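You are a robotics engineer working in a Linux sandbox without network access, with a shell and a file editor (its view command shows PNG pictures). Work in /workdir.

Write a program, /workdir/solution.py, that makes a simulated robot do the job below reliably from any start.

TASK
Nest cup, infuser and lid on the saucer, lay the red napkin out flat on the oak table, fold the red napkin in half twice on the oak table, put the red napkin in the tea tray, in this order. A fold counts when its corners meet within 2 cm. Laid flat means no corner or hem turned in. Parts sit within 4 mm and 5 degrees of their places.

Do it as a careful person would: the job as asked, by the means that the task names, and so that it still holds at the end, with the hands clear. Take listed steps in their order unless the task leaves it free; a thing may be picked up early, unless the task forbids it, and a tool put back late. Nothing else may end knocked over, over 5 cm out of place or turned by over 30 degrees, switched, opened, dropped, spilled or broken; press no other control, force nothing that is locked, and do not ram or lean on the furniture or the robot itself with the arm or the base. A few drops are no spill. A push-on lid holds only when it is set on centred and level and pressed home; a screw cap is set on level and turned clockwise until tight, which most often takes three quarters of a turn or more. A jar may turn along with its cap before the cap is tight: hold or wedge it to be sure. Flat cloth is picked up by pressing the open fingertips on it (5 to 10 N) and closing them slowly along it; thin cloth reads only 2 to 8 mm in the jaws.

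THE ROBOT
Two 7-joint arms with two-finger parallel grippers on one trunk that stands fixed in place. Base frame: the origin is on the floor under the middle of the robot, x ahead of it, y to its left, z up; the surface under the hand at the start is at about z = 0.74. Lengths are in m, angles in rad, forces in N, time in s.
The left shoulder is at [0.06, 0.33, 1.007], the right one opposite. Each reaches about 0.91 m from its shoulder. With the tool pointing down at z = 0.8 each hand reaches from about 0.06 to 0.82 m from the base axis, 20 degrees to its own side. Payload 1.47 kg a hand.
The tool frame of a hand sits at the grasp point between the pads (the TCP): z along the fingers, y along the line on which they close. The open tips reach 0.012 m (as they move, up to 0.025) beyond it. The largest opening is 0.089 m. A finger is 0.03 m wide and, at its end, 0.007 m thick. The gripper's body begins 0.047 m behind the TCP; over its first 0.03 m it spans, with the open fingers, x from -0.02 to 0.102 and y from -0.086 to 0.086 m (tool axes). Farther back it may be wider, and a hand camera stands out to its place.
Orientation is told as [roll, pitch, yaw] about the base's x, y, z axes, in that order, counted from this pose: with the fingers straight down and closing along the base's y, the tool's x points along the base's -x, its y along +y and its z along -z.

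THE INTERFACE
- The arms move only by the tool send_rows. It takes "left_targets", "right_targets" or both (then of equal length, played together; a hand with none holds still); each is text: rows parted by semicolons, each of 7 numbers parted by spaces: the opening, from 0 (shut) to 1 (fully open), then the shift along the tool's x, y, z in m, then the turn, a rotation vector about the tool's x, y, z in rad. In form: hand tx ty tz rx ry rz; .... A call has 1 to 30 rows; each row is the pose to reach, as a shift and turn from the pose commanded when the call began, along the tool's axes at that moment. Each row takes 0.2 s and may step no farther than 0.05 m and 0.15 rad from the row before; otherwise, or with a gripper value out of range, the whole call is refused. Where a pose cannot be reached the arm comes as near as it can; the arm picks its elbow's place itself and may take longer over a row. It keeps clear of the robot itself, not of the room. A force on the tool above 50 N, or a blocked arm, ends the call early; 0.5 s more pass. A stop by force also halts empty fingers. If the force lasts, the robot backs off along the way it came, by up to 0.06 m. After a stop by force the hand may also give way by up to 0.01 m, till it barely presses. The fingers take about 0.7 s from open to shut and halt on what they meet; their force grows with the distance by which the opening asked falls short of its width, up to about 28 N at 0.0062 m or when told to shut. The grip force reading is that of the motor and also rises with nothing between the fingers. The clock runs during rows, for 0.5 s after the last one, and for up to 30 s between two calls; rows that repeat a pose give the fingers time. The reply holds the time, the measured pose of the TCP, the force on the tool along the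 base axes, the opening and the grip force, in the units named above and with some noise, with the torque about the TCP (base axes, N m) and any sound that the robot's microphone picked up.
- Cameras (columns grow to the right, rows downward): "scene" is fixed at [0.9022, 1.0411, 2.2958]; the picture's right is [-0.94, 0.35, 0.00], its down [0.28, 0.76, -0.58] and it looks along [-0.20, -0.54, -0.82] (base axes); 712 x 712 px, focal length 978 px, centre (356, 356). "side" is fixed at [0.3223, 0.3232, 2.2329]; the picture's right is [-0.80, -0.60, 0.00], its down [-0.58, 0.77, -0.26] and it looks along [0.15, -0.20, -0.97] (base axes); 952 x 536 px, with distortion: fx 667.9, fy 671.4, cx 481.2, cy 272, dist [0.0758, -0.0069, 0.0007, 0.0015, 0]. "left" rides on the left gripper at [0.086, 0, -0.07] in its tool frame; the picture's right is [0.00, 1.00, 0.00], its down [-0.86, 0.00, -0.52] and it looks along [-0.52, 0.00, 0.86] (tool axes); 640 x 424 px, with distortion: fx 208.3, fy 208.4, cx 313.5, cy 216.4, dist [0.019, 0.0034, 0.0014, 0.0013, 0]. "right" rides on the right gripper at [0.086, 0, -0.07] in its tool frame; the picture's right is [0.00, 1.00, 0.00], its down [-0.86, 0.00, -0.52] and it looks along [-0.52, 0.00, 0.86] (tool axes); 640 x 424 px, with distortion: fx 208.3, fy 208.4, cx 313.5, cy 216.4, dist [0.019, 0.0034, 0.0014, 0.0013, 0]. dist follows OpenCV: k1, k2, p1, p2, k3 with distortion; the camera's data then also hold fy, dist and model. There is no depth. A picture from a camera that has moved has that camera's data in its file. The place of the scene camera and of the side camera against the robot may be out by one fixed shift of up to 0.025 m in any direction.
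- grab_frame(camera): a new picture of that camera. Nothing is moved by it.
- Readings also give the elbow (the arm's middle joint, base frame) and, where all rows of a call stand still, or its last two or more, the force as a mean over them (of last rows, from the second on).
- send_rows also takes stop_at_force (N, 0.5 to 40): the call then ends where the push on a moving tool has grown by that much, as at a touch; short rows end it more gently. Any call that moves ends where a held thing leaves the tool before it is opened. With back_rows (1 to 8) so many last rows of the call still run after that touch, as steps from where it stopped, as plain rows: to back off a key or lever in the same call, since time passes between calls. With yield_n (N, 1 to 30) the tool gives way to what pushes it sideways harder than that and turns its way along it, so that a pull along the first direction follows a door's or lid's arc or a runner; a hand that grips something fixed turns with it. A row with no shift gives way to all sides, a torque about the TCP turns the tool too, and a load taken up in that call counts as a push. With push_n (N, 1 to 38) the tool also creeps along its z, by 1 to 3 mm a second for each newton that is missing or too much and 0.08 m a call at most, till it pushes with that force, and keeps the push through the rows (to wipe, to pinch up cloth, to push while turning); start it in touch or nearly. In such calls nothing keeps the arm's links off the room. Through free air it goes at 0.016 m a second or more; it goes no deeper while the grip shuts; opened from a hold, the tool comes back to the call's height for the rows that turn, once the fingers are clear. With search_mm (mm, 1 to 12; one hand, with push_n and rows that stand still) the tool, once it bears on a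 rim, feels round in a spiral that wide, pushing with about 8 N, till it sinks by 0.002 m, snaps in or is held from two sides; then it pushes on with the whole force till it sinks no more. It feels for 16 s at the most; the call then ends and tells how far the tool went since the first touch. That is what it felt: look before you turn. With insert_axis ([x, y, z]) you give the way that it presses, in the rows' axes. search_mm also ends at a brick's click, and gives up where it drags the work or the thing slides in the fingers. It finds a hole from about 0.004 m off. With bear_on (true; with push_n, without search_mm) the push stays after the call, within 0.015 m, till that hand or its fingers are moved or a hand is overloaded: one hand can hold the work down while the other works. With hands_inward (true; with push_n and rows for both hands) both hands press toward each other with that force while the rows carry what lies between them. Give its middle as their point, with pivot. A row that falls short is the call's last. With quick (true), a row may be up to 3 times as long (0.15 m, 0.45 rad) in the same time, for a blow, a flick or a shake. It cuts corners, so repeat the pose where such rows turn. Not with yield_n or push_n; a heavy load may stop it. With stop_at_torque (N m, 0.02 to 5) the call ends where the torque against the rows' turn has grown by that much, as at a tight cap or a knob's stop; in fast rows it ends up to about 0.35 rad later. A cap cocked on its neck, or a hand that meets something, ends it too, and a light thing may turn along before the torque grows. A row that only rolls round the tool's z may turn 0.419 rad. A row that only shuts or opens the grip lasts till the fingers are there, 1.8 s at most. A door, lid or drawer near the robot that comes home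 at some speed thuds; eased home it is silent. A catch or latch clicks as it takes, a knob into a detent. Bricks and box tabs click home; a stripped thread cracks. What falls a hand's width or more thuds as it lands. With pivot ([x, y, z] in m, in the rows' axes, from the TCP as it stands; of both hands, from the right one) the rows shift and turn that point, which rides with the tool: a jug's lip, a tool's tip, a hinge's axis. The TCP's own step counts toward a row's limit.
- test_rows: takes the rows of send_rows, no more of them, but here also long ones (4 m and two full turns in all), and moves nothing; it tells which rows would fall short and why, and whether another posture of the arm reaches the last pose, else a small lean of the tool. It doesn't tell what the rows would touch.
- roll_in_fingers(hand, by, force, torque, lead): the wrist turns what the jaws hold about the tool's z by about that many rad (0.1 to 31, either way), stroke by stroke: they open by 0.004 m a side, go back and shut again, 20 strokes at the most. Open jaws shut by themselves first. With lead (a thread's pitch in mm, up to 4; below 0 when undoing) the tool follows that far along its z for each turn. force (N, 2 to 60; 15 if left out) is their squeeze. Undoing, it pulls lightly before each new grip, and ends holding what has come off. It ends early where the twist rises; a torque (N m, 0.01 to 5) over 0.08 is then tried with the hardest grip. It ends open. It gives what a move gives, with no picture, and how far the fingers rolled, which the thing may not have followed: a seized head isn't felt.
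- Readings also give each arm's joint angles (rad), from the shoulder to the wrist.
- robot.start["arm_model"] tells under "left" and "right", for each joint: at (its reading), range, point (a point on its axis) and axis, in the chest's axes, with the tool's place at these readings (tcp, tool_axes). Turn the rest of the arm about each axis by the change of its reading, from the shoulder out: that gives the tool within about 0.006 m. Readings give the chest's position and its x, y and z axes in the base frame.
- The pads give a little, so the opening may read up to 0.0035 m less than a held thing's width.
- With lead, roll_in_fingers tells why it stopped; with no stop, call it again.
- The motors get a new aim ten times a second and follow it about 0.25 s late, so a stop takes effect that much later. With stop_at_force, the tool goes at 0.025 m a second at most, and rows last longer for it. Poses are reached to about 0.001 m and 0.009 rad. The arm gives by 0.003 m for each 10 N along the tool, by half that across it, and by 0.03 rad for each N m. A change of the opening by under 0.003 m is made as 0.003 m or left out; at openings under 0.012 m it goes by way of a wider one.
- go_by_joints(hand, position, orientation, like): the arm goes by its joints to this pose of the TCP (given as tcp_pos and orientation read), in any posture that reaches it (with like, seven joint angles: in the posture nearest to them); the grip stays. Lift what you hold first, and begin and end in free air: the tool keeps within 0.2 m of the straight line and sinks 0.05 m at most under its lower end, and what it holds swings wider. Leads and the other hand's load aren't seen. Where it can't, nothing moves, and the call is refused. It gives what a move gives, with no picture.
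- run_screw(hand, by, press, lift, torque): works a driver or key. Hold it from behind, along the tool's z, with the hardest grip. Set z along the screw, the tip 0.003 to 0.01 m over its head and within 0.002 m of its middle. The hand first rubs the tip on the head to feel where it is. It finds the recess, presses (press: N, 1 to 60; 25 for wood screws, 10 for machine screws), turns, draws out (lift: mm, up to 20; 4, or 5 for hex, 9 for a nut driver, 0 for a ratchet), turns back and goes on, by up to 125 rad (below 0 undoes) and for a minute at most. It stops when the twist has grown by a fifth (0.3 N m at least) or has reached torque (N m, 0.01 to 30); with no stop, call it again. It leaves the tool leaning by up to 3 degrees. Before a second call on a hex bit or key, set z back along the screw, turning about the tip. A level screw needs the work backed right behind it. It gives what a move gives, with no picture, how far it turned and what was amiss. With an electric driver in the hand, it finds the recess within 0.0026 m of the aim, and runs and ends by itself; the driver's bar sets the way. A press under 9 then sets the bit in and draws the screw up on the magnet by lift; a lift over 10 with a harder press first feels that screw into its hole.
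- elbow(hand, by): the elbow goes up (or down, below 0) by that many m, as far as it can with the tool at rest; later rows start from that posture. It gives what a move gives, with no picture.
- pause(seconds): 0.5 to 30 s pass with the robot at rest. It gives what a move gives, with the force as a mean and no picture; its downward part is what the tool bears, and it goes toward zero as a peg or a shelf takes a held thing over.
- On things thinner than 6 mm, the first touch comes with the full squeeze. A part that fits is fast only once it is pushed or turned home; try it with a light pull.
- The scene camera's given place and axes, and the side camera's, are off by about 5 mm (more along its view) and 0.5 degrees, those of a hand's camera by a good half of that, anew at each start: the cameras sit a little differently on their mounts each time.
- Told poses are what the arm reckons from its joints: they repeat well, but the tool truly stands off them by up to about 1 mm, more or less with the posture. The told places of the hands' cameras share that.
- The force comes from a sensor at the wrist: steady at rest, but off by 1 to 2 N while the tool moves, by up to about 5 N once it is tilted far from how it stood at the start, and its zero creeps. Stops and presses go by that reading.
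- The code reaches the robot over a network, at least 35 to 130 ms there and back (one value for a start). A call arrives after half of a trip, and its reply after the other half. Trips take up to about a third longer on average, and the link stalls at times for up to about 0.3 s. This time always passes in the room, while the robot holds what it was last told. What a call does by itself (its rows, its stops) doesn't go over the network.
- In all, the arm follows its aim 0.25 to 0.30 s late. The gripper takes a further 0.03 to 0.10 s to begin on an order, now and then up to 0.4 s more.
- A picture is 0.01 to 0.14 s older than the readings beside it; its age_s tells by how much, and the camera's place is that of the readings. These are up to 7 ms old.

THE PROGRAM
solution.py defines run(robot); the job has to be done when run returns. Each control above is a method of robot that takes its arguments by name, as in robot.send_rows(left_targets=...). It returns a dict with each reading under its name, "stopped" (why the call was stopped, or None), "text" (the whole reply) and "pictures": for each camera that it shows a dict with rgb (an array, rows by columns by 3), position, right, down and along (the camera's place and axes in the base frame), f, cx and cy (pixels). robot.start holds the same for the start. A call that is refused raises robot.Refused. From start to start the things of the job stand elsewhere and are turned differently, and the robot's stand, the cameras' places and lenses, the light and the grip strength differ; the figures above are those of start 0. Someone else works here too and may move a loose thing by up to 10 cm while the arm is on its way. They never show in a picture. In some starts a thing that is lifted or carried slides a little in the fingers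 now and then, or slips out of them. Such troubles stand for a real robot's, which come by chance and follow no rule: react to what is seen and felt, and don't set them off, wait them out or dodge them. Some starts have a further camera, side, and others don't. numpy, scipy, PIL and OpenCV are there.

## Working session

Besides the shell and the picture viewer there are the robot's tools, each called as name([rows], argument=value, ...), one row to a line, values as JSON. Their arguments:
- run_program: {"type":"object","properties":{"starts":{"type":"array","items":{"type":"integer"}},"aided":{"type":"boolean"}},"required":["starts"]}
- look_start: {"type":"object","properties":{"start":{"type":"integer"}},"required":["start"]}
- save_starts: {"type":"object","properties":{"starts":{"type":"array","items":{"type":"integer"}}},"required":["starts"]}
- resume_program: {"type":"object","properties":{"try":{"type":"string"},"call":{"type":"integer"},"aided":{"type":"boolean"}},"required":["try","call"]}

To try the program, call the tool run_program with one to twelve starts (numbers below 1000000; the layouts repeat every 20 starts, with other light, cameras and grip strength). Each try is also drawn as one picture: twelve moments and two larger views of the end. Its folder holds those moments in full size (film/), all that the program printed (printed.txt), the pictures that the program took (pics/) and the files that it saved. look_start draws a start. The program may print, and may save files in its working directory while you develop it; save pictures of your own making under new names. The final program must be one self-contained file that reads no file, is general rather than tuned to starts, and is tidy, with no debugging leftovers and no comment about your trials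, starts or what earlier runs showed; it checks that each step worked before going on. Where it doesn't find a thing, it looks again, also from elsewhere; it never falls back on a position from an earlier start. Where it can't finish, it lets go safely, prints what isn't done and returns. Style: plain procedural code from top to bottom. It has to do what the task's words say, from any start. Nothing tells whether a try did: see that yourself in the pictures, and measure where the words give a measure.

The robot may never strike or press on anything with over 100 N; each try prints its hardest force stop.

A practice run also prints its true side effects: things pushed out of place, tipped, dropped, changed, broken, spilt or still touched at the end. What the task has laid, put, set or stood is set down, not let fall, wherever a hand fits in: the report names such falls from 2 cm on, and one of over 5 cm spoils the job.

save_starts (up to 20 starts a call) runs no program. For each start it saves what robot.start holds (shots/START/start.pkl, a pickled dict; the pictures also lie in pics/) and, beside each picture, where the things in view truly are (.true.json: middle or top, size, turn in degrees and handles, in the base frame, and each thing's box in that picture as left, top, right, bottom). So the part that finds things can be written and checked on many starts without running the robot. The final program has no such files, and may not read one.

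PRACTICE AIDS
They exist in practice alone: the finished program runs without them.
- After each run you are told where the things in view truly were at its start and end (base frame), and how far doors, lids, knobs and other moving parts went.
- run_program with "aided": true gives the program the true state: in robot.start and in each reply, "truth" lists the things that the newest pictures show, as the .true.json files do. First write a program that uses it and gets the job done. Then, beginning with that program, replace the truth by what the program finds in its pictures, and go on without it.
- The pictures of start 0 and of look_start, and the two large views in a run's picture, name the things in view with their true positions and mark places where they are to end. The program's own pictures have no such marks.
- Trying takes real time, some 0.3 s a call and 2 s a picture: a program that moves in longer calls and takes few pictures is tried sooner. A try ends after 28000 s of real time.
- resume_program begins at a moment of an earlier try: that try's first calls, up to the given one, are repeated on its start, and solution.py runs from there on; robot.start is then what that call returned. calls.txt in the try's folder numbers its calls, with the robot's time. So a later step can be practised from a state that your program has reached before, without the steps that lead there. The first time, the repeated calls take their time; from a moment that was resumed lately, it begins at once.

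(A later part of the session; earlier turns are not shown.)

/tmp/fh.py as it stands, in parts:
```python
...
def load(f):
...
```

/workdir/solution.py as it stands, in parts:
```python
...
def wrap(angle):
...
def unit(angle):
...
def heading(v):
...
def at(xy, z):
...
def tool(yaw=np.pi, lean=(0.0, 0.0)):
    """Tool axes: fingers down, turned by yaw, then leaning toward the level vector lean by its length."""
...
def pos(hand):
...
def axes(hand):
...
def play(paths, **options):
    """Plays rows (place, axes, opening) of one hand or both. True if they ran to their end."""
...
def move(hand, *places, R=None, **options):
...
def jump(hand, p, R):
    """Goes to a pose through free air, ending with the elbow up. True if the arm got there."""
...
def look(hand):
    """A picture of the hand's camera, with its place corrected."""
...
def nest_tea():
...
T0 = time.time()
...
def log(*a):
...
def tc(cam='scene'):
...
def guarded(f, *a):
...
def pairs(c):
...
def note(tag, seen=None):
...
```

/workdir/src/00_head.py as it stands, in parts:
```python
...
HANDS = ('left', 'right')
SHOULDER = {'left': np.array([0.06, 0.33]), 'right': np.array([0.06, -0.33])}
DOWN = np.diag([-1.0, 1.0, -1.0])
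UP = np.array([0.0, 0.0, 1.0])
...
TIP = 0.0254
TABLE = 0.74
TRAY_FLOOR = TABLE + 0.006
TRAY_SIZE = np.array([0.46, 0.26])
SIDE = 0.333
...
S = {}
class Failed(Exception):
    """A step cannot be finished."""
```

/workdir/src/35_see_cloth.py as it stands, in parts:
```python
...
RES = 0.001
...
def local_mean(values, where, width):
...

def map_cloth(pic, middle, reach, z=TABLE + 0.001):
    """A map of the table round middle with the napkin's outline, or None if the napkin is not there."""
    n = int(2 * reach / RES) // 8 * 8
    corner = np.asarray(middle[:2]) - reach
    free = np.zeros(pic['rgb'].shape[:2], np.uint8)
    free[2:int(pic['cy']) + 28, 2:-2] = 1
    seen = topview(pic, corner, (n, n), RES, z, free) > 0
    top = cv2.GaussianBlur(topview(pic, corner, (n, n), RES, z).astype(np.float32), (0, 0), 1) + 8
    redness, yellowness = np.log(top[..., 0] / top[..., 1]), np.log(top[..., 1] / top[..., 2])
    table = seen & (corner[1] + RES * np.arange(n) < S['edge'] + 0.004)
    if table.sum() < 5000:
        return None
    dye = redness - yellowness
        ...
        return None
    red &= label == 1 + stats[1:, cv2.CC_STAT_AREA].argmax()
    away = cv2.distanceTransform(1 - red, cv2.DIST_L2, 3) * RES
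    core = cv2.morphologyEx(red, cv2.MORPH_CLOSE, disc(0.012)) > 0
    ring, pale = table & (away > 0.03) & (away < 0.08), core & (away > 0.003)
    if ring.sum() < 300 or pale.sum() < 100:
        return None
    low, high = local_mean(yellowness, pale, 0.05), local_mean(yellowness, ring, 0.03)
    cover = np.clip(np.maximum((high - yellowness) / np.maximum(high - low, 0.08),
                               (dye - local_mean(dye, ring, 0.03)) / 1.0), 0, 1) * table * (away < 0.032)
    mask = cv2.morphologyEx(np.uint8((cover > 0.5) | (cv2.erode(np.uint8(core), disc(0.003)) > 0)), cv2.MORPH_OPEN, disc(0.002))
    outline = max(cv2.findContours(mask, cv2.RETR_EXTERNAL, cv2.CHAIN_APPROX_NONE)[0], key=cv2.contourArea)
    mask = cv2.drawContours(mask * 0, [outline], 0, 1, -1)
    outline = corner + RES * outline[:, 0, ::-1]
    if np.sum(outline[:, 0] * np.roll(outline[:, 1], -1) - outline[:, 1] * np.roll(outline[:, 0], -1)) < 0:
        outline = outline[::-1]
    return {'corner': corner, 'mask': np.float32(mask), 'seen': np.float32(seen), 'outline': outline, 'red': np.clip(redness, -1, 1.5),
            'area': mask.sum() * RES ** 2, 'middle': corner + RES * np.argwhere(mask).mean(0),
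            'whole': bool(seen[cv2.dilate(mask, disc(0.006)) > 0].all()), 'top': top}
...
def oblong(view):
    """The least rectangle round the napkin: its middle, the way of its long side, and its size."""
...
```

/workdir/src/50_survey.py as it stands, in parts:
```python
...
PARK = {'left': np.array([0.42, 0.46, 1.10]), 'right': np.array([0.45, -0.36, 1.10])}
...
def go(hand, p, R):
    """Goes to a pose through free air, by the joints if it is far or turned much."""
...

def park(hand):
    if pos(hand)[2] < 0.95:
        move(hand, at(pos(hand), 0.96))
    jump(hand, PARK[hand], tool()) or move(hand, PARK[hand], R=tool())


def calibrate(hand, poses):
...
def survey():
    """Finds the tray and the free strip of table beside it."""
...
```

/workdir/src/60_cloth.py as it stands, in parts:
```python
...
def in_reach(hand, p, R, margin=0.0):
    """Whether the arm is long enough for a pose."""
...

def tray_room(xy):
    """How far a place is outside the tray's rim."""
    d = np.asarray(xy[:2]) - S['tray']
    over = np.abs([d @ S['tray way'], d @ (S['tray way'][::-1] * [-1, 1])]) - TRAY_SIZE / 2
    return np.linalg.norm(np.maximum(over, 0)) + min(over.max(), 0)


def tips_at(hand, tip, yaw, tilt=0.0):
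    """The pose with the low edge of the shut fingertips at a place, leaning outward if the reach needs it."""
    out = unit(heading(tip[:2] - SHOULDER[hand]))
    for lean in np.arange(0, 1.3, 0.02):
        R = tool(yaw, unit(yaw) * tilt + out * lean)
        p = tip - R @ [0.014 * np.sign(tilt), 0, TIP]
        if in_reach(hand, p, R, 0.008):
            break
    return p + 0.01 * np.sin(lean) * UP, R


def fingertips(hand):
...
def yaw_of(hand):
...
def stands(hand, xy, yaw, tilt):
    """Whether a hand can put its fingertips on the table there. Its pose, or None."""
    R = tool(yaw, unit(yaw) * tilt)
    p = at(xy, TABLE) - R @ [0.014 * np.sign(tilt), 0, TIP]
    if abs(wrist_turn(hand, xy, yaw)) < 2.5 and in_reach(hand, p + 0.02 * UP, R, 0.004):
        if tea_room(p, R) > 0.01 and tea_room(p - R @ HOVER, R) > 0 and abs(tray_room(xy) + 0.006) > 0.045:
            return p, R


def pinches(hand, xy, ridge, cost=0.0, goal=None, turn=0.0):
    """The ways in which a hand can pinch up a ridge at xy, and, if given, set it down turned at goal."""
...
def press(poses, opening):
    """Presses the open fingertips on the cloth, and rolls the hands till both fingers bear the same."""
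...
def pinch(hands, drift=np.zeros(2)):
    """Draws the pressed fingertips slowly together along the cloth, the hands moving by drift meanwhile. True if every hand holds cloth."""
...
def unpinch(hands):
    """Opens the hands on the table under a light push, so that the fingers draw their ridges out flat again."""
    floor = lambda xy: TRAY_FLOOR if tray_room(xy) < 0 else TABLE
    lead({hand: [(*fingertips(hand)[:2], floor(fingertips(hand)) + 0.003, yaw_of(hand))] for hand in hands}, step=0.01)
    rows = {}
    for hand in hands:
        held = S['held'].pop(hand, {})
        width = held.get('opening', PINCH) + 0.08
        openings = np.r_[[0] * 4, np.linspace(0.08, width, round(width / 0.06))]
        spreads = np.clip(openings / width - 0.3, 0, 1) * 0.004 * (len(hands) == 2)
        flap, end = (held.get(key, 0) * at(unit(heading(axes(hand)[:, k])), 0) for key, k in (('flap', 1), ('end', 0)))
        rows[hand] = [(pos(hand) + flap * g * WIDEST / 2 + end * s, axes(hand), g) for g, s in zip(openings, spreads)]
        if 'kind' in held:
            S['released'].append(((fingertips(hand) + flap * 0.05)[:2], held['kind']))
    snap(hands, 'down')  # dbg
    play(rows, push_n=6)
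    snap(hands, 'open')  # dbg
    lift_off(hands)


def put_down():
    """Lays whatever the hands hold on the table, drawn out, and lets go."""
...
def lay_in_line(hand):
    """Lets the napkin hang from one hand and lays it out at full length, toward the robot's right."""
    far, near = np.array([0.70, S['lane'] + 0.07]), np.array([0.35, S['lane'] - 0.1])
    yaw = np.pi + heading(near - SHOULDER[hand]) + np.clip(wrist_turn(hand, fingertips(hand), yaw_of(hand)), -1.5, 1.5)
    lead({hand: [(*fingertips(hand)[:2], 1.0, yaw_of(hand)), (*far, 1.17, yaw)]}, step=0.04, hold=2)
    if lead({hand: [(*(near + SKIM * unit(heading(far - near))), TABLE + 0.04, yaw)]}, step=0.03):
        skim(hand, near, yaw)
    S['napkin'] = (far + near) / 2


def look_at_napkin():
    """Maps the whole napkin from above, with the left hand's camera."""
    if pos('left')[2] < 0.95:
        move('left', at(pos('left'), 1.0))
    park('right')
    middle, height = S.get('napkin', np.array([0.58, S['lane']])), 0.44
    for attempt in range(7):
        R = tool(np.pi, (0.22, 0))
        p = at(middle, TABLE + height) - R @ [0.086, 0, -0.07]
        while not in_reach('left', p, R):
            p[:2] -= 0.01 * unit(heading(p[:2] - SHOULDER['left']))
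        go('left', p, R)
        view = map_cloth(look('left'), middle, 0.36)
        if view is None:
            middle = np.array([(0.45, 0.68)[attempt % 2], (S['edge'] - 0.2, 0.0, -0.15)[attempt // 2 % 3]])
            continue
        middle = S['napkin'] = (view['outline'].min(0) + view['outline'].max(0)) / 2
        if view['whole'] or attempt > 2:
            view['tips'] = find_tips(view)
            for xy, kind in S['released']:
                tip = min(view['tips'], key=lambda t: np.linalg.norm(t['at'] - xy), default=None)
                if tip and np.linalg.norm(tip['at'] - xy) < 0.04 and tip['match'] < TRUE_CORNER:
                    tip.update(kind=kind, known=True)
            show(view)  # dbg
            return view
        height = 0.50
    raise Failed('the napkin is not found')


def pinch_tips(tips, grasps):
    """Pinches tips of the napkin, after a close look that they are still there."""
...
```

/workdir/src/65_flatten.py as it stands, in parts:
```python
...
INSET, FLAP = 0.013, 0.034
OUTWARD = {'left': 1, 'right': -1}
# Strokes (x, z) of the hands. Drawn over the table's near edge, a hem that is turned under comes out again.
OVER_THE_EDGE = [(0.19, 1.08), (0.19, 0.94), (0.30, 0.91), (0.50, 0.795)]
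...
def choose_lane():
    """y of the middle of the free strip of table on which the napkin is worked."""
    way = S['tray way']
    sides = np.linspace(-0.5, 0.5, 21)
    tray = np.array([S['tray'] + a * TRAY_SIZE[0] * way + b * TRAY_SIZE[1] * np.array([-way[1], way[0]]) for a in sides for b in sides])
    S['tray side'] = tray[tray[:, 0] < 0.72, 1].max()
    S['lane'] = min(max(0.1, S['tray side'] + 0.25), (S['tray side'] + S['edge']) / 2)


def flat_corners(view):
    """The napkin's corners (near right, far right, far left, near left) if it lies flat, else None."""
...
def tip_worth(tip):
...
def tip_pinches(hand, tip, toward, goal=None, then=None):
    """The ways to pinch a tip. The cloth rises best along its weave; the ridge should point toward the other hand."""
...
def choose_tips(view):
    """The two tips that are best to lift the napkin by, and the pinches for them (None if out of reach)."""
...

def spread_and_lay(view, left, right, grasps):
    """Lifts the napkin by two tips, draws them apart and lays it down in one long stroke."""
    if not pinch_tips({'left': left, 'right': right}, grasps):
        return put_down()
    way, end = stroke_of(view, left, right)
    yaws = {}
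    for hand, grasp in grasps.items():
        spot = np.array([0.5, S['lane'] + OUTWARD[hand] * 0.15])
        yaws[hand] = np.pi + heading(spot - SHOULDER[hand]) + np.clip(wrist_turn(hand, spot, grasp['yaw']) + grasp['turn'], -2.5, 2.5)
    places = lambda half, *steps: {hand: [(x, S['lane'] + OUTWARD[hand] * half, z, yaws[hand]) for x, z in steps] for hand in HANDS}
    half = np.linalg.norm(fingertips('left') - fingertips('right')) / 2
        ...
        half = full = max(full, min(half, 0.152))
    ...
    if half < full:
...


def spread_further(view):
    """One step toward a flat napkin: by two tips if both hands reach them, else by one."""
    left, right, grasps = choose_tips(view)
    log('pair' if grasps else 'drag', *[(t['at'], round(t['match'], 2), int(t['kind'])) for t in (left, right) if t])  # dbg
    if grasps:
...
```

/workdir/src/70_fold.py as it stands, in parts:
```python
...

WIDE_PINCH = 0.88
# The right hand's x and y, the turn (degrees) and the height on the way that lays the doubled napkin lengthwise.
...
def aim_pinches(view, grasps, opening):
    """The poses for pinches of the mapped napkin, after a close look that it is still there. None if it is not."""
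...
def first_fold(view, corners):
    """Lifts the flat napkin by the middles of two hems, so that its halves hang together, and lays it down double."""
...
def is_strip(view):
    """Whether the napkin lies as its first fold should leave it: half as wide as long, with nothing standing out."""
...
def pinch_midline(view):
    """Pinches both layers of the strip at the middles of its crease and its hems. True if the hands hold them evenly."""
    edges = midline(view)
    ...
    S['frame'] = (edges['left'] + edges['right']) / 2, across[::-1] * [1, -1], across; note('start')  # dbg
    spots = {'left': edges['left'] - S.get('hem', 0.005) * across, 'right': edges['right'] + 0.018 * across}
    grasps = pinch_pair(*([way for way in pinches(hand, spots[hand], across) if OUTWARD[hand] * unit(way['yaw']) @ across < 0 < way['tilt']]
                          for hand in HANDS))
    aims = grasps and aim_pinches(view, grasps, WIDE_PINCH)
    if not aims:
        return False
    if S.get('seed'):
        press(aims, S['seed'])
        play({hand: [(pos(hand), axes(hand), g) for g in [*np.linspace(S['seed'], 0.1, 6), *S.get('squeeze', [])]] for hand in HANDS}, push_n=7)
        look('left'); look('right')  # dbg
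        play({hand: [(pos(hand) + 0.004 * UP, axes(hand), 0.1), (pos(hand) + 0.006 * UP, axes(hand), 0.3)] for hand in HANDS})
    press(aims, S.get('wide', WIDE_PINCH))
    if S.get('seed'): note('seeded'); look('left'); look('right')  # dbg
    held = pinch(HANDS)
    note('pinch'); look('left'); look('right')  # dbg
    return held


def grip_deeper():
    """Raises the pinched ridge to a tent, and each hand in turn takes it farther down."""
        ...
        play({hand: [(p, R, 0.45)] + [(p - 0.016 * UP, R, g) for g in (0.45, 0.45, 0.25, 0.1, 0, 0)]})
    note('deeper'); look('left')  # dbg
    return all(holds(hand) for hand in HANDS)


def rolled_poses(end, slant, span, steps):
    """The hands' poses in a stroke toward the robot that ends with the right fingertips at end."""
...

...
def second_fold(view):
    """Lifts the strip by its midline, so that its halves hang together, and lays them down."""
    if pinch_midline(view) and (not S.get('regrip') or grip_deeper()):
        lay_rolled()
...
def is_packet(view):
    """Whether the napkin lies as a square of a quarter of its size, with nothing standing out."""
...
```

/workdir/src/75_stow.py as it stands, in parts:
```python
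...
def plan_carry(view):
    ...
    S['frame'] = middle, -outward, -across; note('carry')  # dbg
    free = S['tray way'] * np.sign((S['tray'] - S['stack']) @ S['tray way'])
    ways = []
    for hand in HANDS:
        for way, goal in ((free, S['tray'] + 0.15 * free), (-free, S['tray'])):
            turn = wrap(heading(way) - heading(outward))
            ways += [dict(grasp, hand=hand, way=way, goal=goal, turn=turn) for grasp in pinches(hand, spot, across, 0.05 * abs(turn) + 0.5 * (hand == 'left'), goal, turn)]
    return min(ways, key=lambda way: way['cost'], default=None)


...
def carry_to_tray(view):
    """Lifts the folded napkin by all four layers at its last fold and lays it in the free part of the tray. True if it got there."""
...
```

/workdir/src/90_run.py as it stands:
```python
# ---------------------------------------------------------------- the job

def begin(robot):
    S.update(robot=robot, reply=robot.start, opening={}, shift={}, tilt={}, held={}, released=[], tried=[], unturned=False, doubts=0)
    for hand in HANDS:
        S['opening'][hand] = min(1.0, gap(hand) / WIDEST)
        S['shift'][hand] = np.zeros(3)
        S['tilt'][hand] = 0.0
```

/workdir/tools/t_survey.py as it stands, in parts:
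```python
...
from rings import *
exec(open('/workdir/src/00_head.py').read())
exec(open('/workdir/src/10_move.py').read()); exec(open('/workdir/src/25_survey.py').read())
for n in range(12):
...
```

```bash
cd /workdir && for s in 2 4; do echo == $s; grep -E "RES (packet|end)|strip\?|flat\?|carry|pair|drag|lane|lay " runs/180_start$s/log.txt | cut -c1-190; done; cat tools/vs.py
```

```text
== 2
 111.6  154 lane 0.10312152867043795 -0.14687847132956205 0.392 [ 0.3354 -0.4188] [ 0.485 -0.355] 22.500000000000004 {'left': array([-0.002 ,  0.0013,  0.0009]), 'right': array([ 0.002 ,  0.
 115.5  160 pair (array([0.5435, 0.2687]), 0.96, 3) (array([0.714 , 0.1164]), 0.94, 0)
 137.4  211    lay way -1 half 0.134 [(np.float64(1.9), 0, np.float64(-0.3), 0.013), (np.float64(-1.6), -0.65, np.float64(-1.6), 0.051)]
 169.2  304    flat? [0.329  0.3226 0.3275 0.3315] area 0.1074 out -0.0066 0.0034 [0.91, 0.98, 0.98, 0.96]
 169.2  304 pair (array([0.6072, 0.2845]), 0.98, 2) (array([ 0.641 , -0.0364]), 0.98, 1)
 196.1  361    lay way 1 half 0.152 [(np.float64(1.7), 0, np.float64(-0.1), 0.013), (np.float64(-1.5), 0, np.float64(-0.1), 0.013)]
 229.3  449    flat? [0.3345 0.3303 0.3312 0.3345] area 0.1107 out -0.0057 0.0031 [0.95, 0.98, 0.96, 0.97]
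 281.0  609    flat? [0.328  0.1683 0.3321 0.163 ] area 0.0560 out -0.0053 0.0052 [0.7, 0.83, 0.98, 0.95]
 281.0  609    strip? [0.3395 0.1687] fill 0.978 turn 20 [  2.   5. 335. 337. 337. 338.] [0.7, 0.95, 0.98, 0.83]
 332.6  836 RES end a [-140 -122 -119 -137] s [135 147 147 136] z [1 1 6 1] max 25 tip [-21 140] 0.0219 0.0219
 341.2  846 RES packet? [0.1768 0.1741] fill 0.897 [ 3.  6. 19. 22. 22. 25.] [0.7, 0.54, 0.89, 0.66]
 341.2  847    strip? [0.1768 0.1741] fill 0.897 turn 18 [ 3.  6. 19. 22. 22. 25.] [0.7, 0.54, 0.89, 0.66]
 341.2  847 pair (array([0.4131, 0.1736]), 0.7, 1) (array([0.6206, 0.0611]), 0.89, 1)
 364.8  926    lay way -1 half 0.084 [(np.float64(1.8), -0.2, np.float64(-1.1), 0.035), (np.float64(-2.9), 0, np.float64(-1.8), 0.013)]
 398.7 1040 pair (array([0.5466, 0.1835]), 0.67, 0) (array([0.298 , 0.0092]), 0.43, 1)
 439.4 1152 pair (array([0.4524, 0.2247]), 0.48, 1) (array([ 0.3885, -0.0969]), 0.96, 2)
 481.8 1263 pair (array([0.2942, 0.1733]), 0.49, 1) (array([0.5655, 0.1397]), 0.68, 2)
 500.4 1302    lay way 1 half 0.112 [(np.float64(-2.8), 0, np.float64(-1.4), 0.035), (np.float64(-1.9), 0, np.float64(-1.4), 0.035)]
 536.7 1418 pair (array([0.6155, 0.0406]), 0.92, 0) (array([ 0.322 , -0.0018]), 0.67, 3)
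== 4
 100.0  141 lane 0.2497112558246079 -0.0002887441753920833 0.55 [ 0.6839 -0.148 ] [ 0.535 -0.195] 18.0 {'left': array([-0.0031,  0.0037,  0.0095]), 'right': array([-0.0012, -0.0017,  0.0022]
 103.5  146 drag (array([0.5662, 0.5192]), 0.82, 3) (array([0.6655, 0.2652]), 0.95, 0)
 129.8  206 drag (array([0.5704, 0.5201]), 0.84, 3) (array([0.6625, 0.2553]), 0.94, 0)
 165.4  298 pair (array([0.4732, 0.4424]), 0.88, 3) (array([0.3711, 0.1346]), 0.68, 0)
 205.8  396    flat? [0.2856 0.278  0.1713 0.3192] area 0.0754 out -0.0549 0.0417 [0.73, 0.95, 0.66, 0.85]
 205.8  396 pair (array([0.636 , 0.4032]), 0.66, 1) (array([0.633 , 0.1252]), 0.95, 1)
 224.0  430    lay way 1 half 0.117 [(np.float64(-2.9), 0, np.float64(0.0), 0.035), (np.float64(-1.6), -0.2, np.float64(0.0), 0.013)]
 255.2  521    flat? [0.3292 0.326  0.3229 0.3294] area 0.1089 out -0.0077 0.0094 [0.94, 0.94, 0.9, 0.93]
 306.5  673    strip? [0.3443 0.1703] fill 0.955 turn 15 [  8.  13. 328. 328. 336. 336.] [0.95, 0.79, 0.84, 0.6]
 356.9  886 RES end a [-130 -109 -119 -136] s [184 190 152 133] z [ 2  1  3 10] max 64 tip [-20 143] 0.0224 0.0216
 365.3  897 RES packet? [0.2054 0.1859] fill 0.811 [22. 26. 34. 40. 52. 64.] [0.26, 0.64, 0.65, 0.96, 0.61]
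 365.3  898    strip? [0.2054 0.1859] fill 0.811 turn -59 [22. 26. 34. 40. 52. 64.] [0.26, 0.64, 0.65, 0.96, 0.61]
 365.3  898 pair (array([0.5705, 0.2626]), 0.64, 1) (array([0.6326, 0.0744]), 0.96, 1)
 413.3 1041 pair (array([0.4201, 0.1656]), 0.85, 1) (array([0.5158, 0.0326]), 0.55, 3)
 436.3 1111    lay way -1 half 0.059 [(np.float64(-1.1), 0.35, np.float64(-0.5), 0.013), (np.float64(-2.5), -0.2, np.float64(-0.5), 0.035)]
 465.0 1241 pair (array([0.4607, 0.3687]), 0.84, 1) (array([0.3197, 0.1767]), 0.83, 2)
 501.5 1352 pair (array([0.4391, 0.3772]), 0.6, 1) (array([0.4923, 0.2185]), 0.78, 3)
 521.7 1398    lay way 1 half 0.052 [(np.float64(-1.3), 0.2, np.float64(-0.3), 0.035), (np.float64(1.8), 0.35, np.float64(-0.3), 0.035)]
 554.1 1490    flat? [0.235  0.2889 0.3309 0.1784] area 0.0672 out -0.0363 0.0437 [0.83, 0.94, 0.82, 0.93]
 554.1 1490 pair (array([0.628 , 0.3177]), 0.82, 1) (array([0.5062, 0.0557]), 0.94, 0)
 572.6 1531    lay way 1 half 0.152 [(np.float64(-1.7), 0, np.float64(0.1), 0.013), (np.float64(-2.2), 0, np.float64(0.6), 0.013)]
# sheet of the napkin views of a run: vs.py RUN size cols [first [starts...]]
import sys,glob,cv2,numpy as np
run,size,cols=sys.argv[1],int(sys.argv[2]),int(sys.argv[3]); first=int(sys.argv[4]) if len(sys.argv)>4 else 0
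ds=sorted(glob.glob('/workdir/runs/%s_start*'%run),key=lambda d:int(d.split('start')[-1]))
if len(sys.argv)>5: ds=[d for d in ds if d.split('start')[-1] in sys.argv[5:]]
rows=[]
for d in ds:
    fs=sorted(glob.glob(d+'/v*.jpg'))[first:]
    if len(ds)>1: fs=fs[:cols]
    ims=[cv2.resize(cv2.imread(f),(size,size),interpolation=cv2.INTER_AREA) for f in fs]
    if not ims: continue
    cv2.putText(ims[0],d.split('/')[-1],(2,12),0,0.45,(255,255,255),1)
    while len(ims)%cols: ims.append(ims[0]*0)
    rows+=[np.hstack(ims[i:i+cols]) for i in range(0,len(ims),cols)]
cv2.imwrite('/workdir/view/m.png',np.vstack(rows))
```

```bash
cd /workdir && cat tools/at.py | head -30; ls runs/187*/pics | tail -8; ls runs/180_start5/pics | tail -8; ls runs/180_start3/pics | tail -8
```

```text
# at.py RUNDIR t0 t1 -> list of hand pictures taken in that time
import sys,glob,cv2,numpy as np
def pics(d,t0,t1):
    fs=sorted(f for f in glob.glob(d+'/pics/*.png') if f.endswith(('left.png','right.png')) and not f.split('/')[-1].startswith('000'))
    sh=[l.split() for l in open(d+'/shots.txt')]
    import json
    calls=open(d+'/calls.txt').read().splitlines()
    out=[]
    for f,s in zip(fs[len(fs)-len(sh):],sh):
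        if t0<=float(s[2])<=t1: out.append((f,s))
    return out,len(fs),len(sh)
if __name__=='__main__':
    rows=[]
    for a in sys.argv[1:]:
        r,t0,t1=a.split(':'); d=glob.glob('/workdir/runs/%s*'%r)[0]
        o,n,m=pics(d,float(t0),float(t1))
        if n!=m: print('count',n,m)
        ims=[]
        for f,s in o:
            im=cv2.imread(f)[60:330,170:460].copy(); cv2.putText(im,'%s %s %s'%(r[-7:],s[1],s[2]),(3,14),0,0.45,(255,255,255),1); ims.append(im)
        rows.append(np.hstack(ims))
    W=max(r.shape[1] for r in rows)
    cv2.imwrite('/workdir/view/m.png',np.vstack([np.pad(r,((0,0),(0,W-r.shape[1]),(0,0))) for r in rows]))
304_right.json
304_right.png
306_right.json
306_right.png
308_scene.json
308_scene.png
311_right.json
311_right.png
311_right.json
311_right.png
316_right.json
316_right.png
318_right.json
318_right.png
320_scene.json
320_scene.png
281_right.json
281_right.png
286_right.json
286_right.png
288_right.json
288_right.png
290_scene.json
290_scene.png
```

```bash
cd /workdir && python tools/mont.py view/m.png 2 640 runs/180_start5/pics/316_right.png runs/180_start5/pics/318_right.png runs/180_start3/pics/286_right.png runs/180_start3/pics/288_right.png runs/187*/pics/311_right.png; tail -5 runs/180_start5/log.txt | cut -c1-200; tail -5 runs/180_start3/log.txt | cut -c1-200
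```

```text
 412.9 1075 RES pinch a [62 54 52 62] s [84 86 74 82] z [1 1 5 2] max 14 tip [ 22 347] 0.0221 0.0054
 424.1 1141 RES hang a [201 173 215 206] s [71 80 66 65] z [37 43 60 41] max 47 tip [-677 -326] 0.0221 0.0048
 430.1 1175 RES down a [ 94 101  92 102] s [89 75 67 80] z [11  7 28 21] max 28 tip [-677 -326] 0.0221 0.0051
 440.8 1215    stop: stopped in row 3 (right hand): the held thing left the tool; the commanded pose is now the measured one {'right': array([ 0.4963, -0.2892,  0.8029])}
 440.8 1216 RES end a [104 109 102 113] s [87 75 78 78] z [ 7  7 10  7] max 12 tip [-677 -326] 0.0221 0.0796
 378.1  957 RES pinch a [56 48 51 58] s [76 81 66 60] z [1 1 7 4] max 24 tip [ 17 199] 0.0225 0.004
 387.7 1015 RES hang a [170 165 180 173] s [80 81 68 61] z [36 31 47 36] max 26 tip [-449  -92] 0.0225 0.004
 394.0 1050 RES down a [75 69 88 91] s [88 88 75 67] z [ 7  7 14  8] max 30 tip [-449  -92] 0.0225 0.004
 405.2 1084    stop: stopped in row 3 (right hand): the held thing left the tool; the commanded pose is now the measured one {'right': array([0.4781, 0.0048, 0.7984])}
 405.2 1085 RES end a [80 67 97 97] s [88 91 73 67] z [ 7  7 13  7] max 38 tip [-449  -92] 0.0225 0.0796
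```

View /workdir/view/m.png

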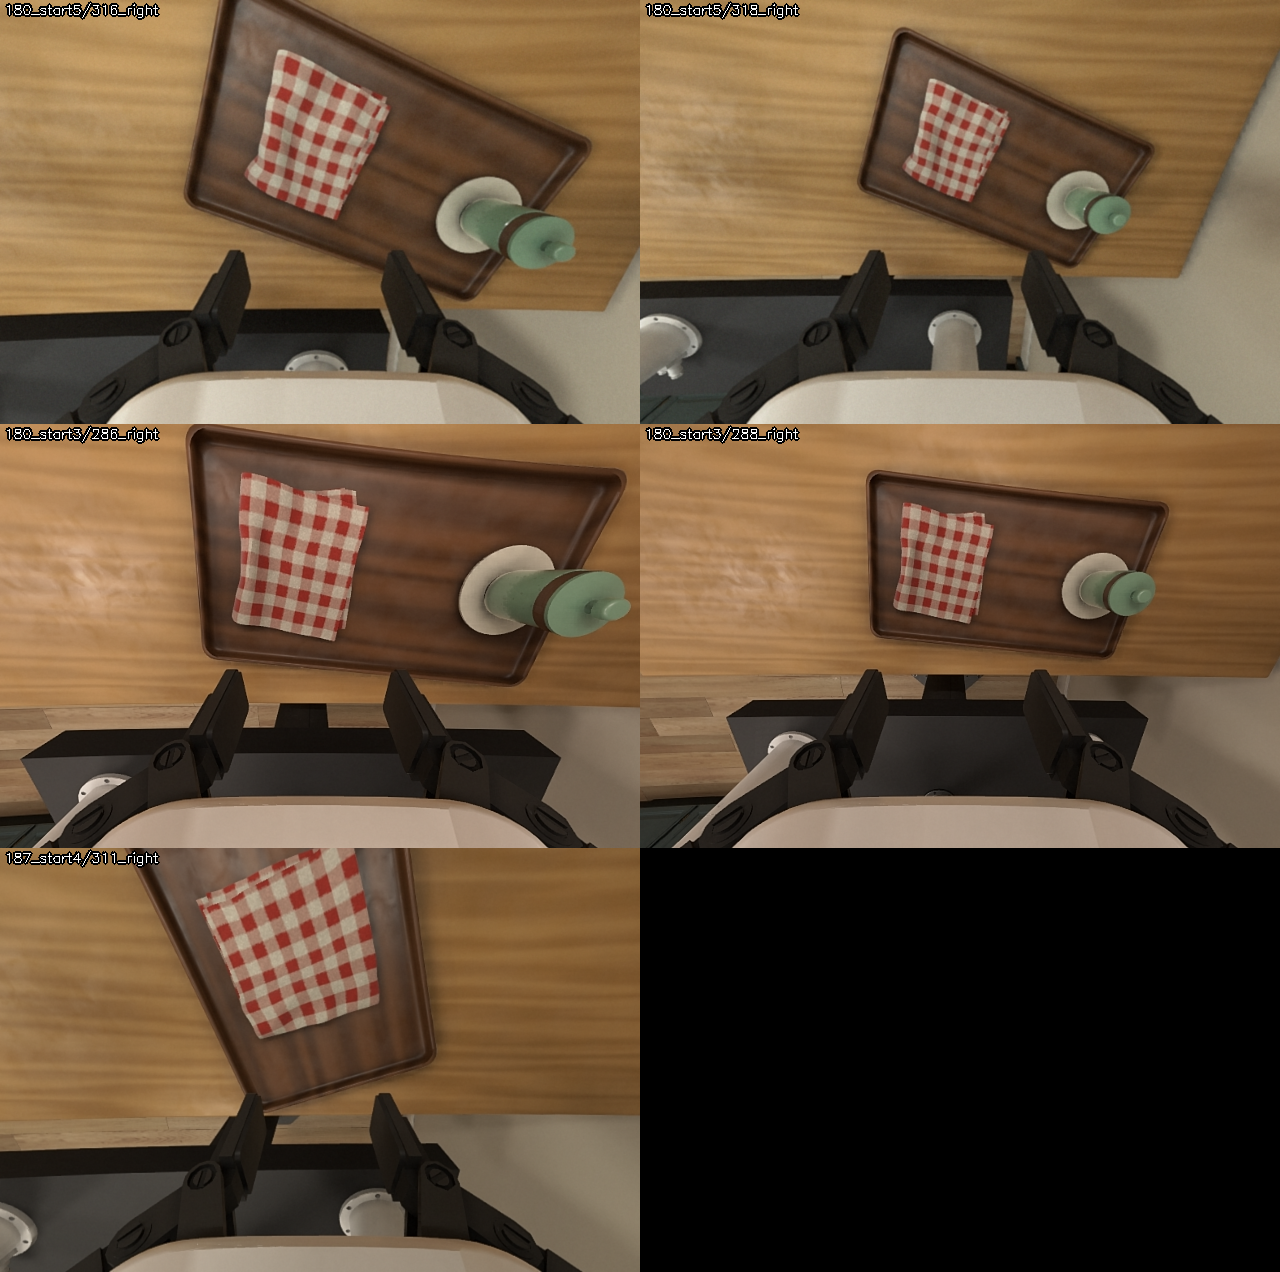

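```bash
cd /workdir && cp -r src src_bak_2040 && python - <<'E'
import re
def sub(f, a, b, n=1):
    s=open(f).read(); assert s.count(a)>=1, (f,a); open(f,'w').write(s.replace(a,b) if n==0 else s.replace(a,b,n))
# tray geometry, vectorised, moved up
s=open('src/60_cloth.py').read()
i=s.index('def tray_room'); j=s.index('def tips_at')
open('src/60_cloth.py','w').write(s[:i]+s[j:])
open('src/25_survey.py','a').write('''

def tray_room(xy):
    """How far places are outside the tray's rim."""
    over = np.abs((np.asarray(xy)[..., :2] - S['tray']) @ np.array([S['tray way'], S['tray way'][::-1] * [-1, 1]]).T) - TRAY_SIZE / 2
    return np.linalg.norm(np.maximum(over, 0), axis=-1) + np.minimum(over.max(-1), 0)


def ground(xy):
    return TRAY_FLOOR if tray_room(xy) < 0 else TABLE
''')
sub('src/60_cloth.py', "p = at(xy, TABLE) - R @ [0.014 * np.sign(tilt), 0, TIP]", "p = at(xy, ground(xy)) - R @ [0.014 * np.sign(tilt), 0, TIP]")
sub('src/60_cloth.py', "    floor = lambda xy: TRAY_FLOOR if tray_room(xy) < 0 else TABLE\n", "")
sub('src/60_cloth.py', "floor(fingertips(hand)) + 0.003", "ground(fingertips(hand)) + 0.003")
sub('src/35_see_cloth.py', "def map_cloth(pic, middle, reach, z=TABLE + 0.001):", "def map_cloth(pic, middle, reach):")
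sub('src/35_see_cloth.py', "    corner = np.asarray(middle[:2]) - reach\n", "    corner, z = np.asarray(middle[:2]) - reach, ground(middle) + 0.001\n")
sub('src/35_see_cloth.py', '''    cover = np.clip(np.maximum((high - yellowness) / np.maximum(high - low, 0.08),
                               (dye - local_mean(dye, ring, 0.03)) / 1.0), 0, 1) * table * (away < 0.032)
''', '''    cover = np.maximum((high - yellowness) / np.maximum(high - low, 0.08), dye - local_mean(dye, ring, 0.03))
    tray = tray_room(corner + RES * np.moveaxis(np.mgrid[:n, :n], 0, -1)) < -0.008
    if min((tray & ring).sum(), (tray & core).sum()) > 300:
        dark, bright = (np.median(top[tray & part, 0]) for part in (ring, core))
        cover[tray] = (top[tray, 0] - dark) / (bright - dark)
    cover *= table * (away < 0.032)
''')
# seeded second fold
s=open('src/70_fold.py').read()
i=s.index('    aims = grasps and aim_pinches(view, grasps, WIDE_PINCH)'); j=s.index('def rolled_poses')
s=s[:i]+'''    aims = grasps and aim_pinches(view, grasps, WIDE_PINCH)
    if not aims:
        return False
    press(aims, 0.42)
    play({hand: [(pos(hand), axes(hand), g) for g in np.linspace(0.42, 0.1, 6)] for hand in HANDS}, push_n=7)
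    play({hand: [(pos(hand) + 0.004 * UP, axes(hand), 0.1), (pos(hand) + 0.006 * UP, axes(hand), 0.3)] for hand in HANDS})
    press(aims, WIDE_PINCH)
    held = pinch(HANDS)
    note('pinch'); look('left'); look('right')  # dbg
    return held


'''+s[j:]
s=s.replace("WIDE_PINCH = 0.88","WIDE_PINCH = 0.65").replace("S.get('hem', 0.005)","0.005").replace(" and (not S.get('regrip') or grip_deeper())","")
s=s.replace('''"""Pinches both layers of the strip at the middles of its crease and its hems. True if the hands hold them evenly."""''','''"""Pinches both layers of the strip at the middles of its crease and its hems. True if the hands hold them.

    A narrow pinch first sets a ridge, so that the cloth rises there, and not elsewhere, in the wide one."""''')
s=s.replace("            look('left')  # dbg\n","")
open('src/70_fold.py','w').write(s)
# lay in line for either hand
sub('src/60_cloth.py', '''    far, near = np.array([0.70, S['lane'] + 0.07]), np.array([0.35, S['lane'] - 0.1])
''', '''    far, near = np.array([0.70, S['lane'] + 0.07 * OUTWARD[hand]]), np.array([0.35, S['lane'] - 0.1])
''')
sub('src/60_cloth.py', "[(*fingertips(hand)[:2], 1.0, yaw_of(hand)), (*far, 1.17, yaw)]", "[(*fingertips(hand)[:2], 1.0 if tray_room(pos(hand)) > 0 else 1.22, yaw_of(hand)), (*far, 1.17, yaw)]")
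sub('src/65_flatten.py', "OUTWARD = {'left': 1, 'right': -1}\n", "")
sub('src/00_head.py', "SHOULDER =", "OUTWARD = {'left': 1, 'right': -1}\nSHOULDER =")
sub('src/65_flatten.py', '''def spread_and_lay(''', '''def shake_out(view):
    """Lifts a napkin that is folded amiss by its best corner, so that it falls open, and lays it on the table. True if it was lifted."""
    hand = 'right' if tray_room(view['middle']) < 0 else 'left'
    inner = {'at': view['middle'], 'in': unit(0), 'match': 0.0, 'angle': np.pi, 'weave': 0.0}
    options = [(tip_worth(tip) - way['cost'], tip, way) for tip in view['tips'] + [inner]
               for side in (-1, 1) for way in tip_pinches(hand, tip, unit(heading(tip['in']) + side * 0.7))]
    if not options:
        raise Failed('the napkin is out of reach')
    _, tip, grasp = max(options, key=lambda option: option[0])
    log('shake', hand, tip['at'], round(tip['match'], 2))  # dbg
    if hand == 'right':
        park('left')
    lifted = pinch_tips({hand: tip}, {hand: grasp})
    if lifted:
        lay_in_line(hand)
    put_down()
    return lifted


def spread_and_lay(''')
sub('src/65_flatten.py', '''    left, right, grasps = choose_tips(view)
''', '''    if view['area'] < 0.36 * SIDE ** 2 and S['fold side'] is not None or tray_room(view['middle']) < 0:
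        if shake_out(view):
            S['fold side'] = None
        return
    left, right, grasps = choose_tips(view)
''')
sub('src/65_flatten.py', '''    """Lifts a napkin that is folded amiss by its best corner, so that it falls open, and lays it on the table. True if it was lifted."""''', '''    """Lifts a napkin that is folded amiss by its best corner, so that it falls open, and lays it out. True if it was lifted."""''')
sub('src/90_run.py', "    for hand in HANDS:", "    S['fold side'] = None\n    for hand in HANDS:")
# right hand only for the carry
s=open('src/75_stow.py').read()
s=s.replace('''    for hand in HANDS:
        for way, goal in ((free, S['tray'] + 0.15 * free), (-free, S['tray'])):
            turn = wrap(heading(way) - heading(outward))
            ways += [dict(grasp, hand=hand, way=way, goal=goal, turn=turn) for grasp in pinches(hand, spot, across, 0.05 * abs(turn) + 0.5 * (hand == 'left'), goal, turn)]
''','''    for hand in HANDS:
        for way, goal in ((free, S['tray'] + 0.15 * free), (-free, S['tray'])):
            turn = wrap(heading(way) - heading(outward))
            ways += [dict(grasp, hand=hand, way=way, goal=goal, turn=turn)
                     for grasp in pinches(hand, spot, across, 0.05 * abs(turn) + 0.5 * (hand == 'left'), goal, turn)]
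''')
open('src/75_stow.py','w').write(s)
# the look: by the right hand when the napkin is in the tray
sub('src/60_cloth.py', '''    """Maps the whole napkin from above, with the left hand's camera."""
    if pos('left')[2] < 0.95:
        move('left', at(pos('left'), 1.0))
    park('right')
    middle, height = S.get('napkin', np.array([0.58, S['lane']])), 0.44
    for attempt in range(7):
        R = tool(np.pi, (0.22, 0))
        p = at(middle, TABLE + height) - R @ [0.086, 0, -0.07]
        while not in_reach('left', p, R):
            p[:2] -= 0.01 * unit(heading(p[:2] - SHOULDER['left']))
        go('left', p, R)
        view = map_cloth(look('left'), middle, 0.36)
''', '''    """Maps the whole napkin from above, with the left hand's camera, or the right one's over the tray."""
    middle, height = S['napkin'], 0.44 if S['fold side'] is None else 0.32
    for attempt in range(7):
        hand, other = HANDS if tray_room(middle) > 0 else HANDS[::-1]
        if pos(hand)[2] < 0.95:
            move(hand, at(pos(hand), 1.0))
        park(other)
        R = tool(np.pi, (0.22, 0))
        p = at(middle, TABLE + height) - R @ [0.086, 0, -0.07]
        while not in_reach(hand, p, R):
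            p[:2] -= 0.01 * unit(heading(p[:2] - SHOULDER[hand]))
        go(hand, p, R)
        view = map_cloth(look(hand), middle, 0.36)
''')
sub('src/65_flatten.py', "(S['tray side'] + S['edge']) / 2)\n", "(S['tray side'] + S['edge']) / 2)\n    S['napkin'] = np.array([0.58, S['lane']])\n")
sub('src/50_survey.py', '''def park(hand):
    if pos(hand)[2] < 0.95:
        move(hand, at(pos(hand), 0.96))
    jump(hand, PARK[hand], tool()) or move(hand, PARK[hand], R=tool())
''', '''def park(hand):
    if pos(hand)[2] < 0.95:
        move(hand, at(pos(hand), 0.96))
    if np.linalg.norm(pos(hand) - PARK[hand]) > 0.01 and not jump(hand, PARK[hand], tool()):
        move(hand, PARK[hand], R=tool())
''')
E
cat > exp/w1.py <<'E'
def job(robot):
    begin(robot)
    survey()
    nest_tea()
    choose_lane()
    log('lane', S['lane'], S['tray side'], S['edge'], S['stack'], S['tray'], np.degrees(heading(S['tray way'])), S['shift'])
    folds = tries = 0
    for _ in range(40):
        if time.time() - T0 > 1450: return print('timeout', folds)
        view = look_at_napkin()
        pickle.dump(({k: view[k] for k in ('outline', 'area', 'middle', 'tips', 'corner')}, np.float16(view['red']), S['fold side'], tc()), open('view%02d.pkl' % S['v'], 'wb'))
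        corners = flat_corners(view)
        if tray_room(view['middle']) < 0:
            print('in tray', S['reply']['time'], is_packet(view), pairs(tc()))
            spread_further(view); folds = 0
        elif corners is not None:
            S['fold side'] = None
            first_fold(view, corners); folds, tries = 1, 0
        elif folds == 2 and (is_packet(view) or pairs(tc())[-1] < 21) and tries < 4:
            tries += 1
            carry_to_tray(view)
        elif folds and is_strip(view) and tries < 2:
            second_fold(view); folds = 2; tries += 1
        else:
            spread_further(view); folds = 0
def run(robot):
    guarded(job, robot)
E
tools/b.sh exp/w1.py && python - <<'E'
import sys,json,cv2,numpy as np
sys.path.insert(0,'/workdir')
import solution as M
from solution import *
ims=[]
for f,tray in (('runs/180_start5/pics/318_right',None),('runs/180_start3/pics/288_right',None)):
    d=f.split('/pics')[0]
    l=[x for x in open(d+'/log.txt') if ' tray ' in x][0].replace('[',' ').replace(']',' ').split()
    S.update(tray=np.array([float(l[3]),float(l[4])]),edge=float(l[-1])); S['tray way']=unit(np.radians(float(l[5])))
    j=json.load(open(f+'.json')); pic={k:(np.array(v) if isinstance(v,list) else v) for k,v in j.items()}; pic['rgb']=cv2.imread(f+'.png')[:,:,::-1].copy()
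    v=map_cloth(pic,S['tray'],0.36)
    print(oblong(v),v['area'],v['whole'])
    im=np.uint8(np.clip(v['top']-8,0,255)); ij=((v['outline']-v['corner'])/RES).round().astype(int); im[ij[:,0],ij[:,1]]=(0,255,0)
    c=ij.mean(0).astype(int); ims.append(im[c[0]-150:c[0]+150,c[1]-150:c[1]+150,::-1][::-1,::-1])
cv2.imwrite('view/m.png',np.hstack(ims))
E
```

```text
built
(array([ 0.4849, -0.3263]), array([-0.9266,  0.3761]), array([0.1664, 0.1473])) 0.022355999999999997 True
(array([ 0.4814, -0.0156]), array([-0.9858,  0.168 ]), array([0.1816, 0.1553])) 0.025362 True
```

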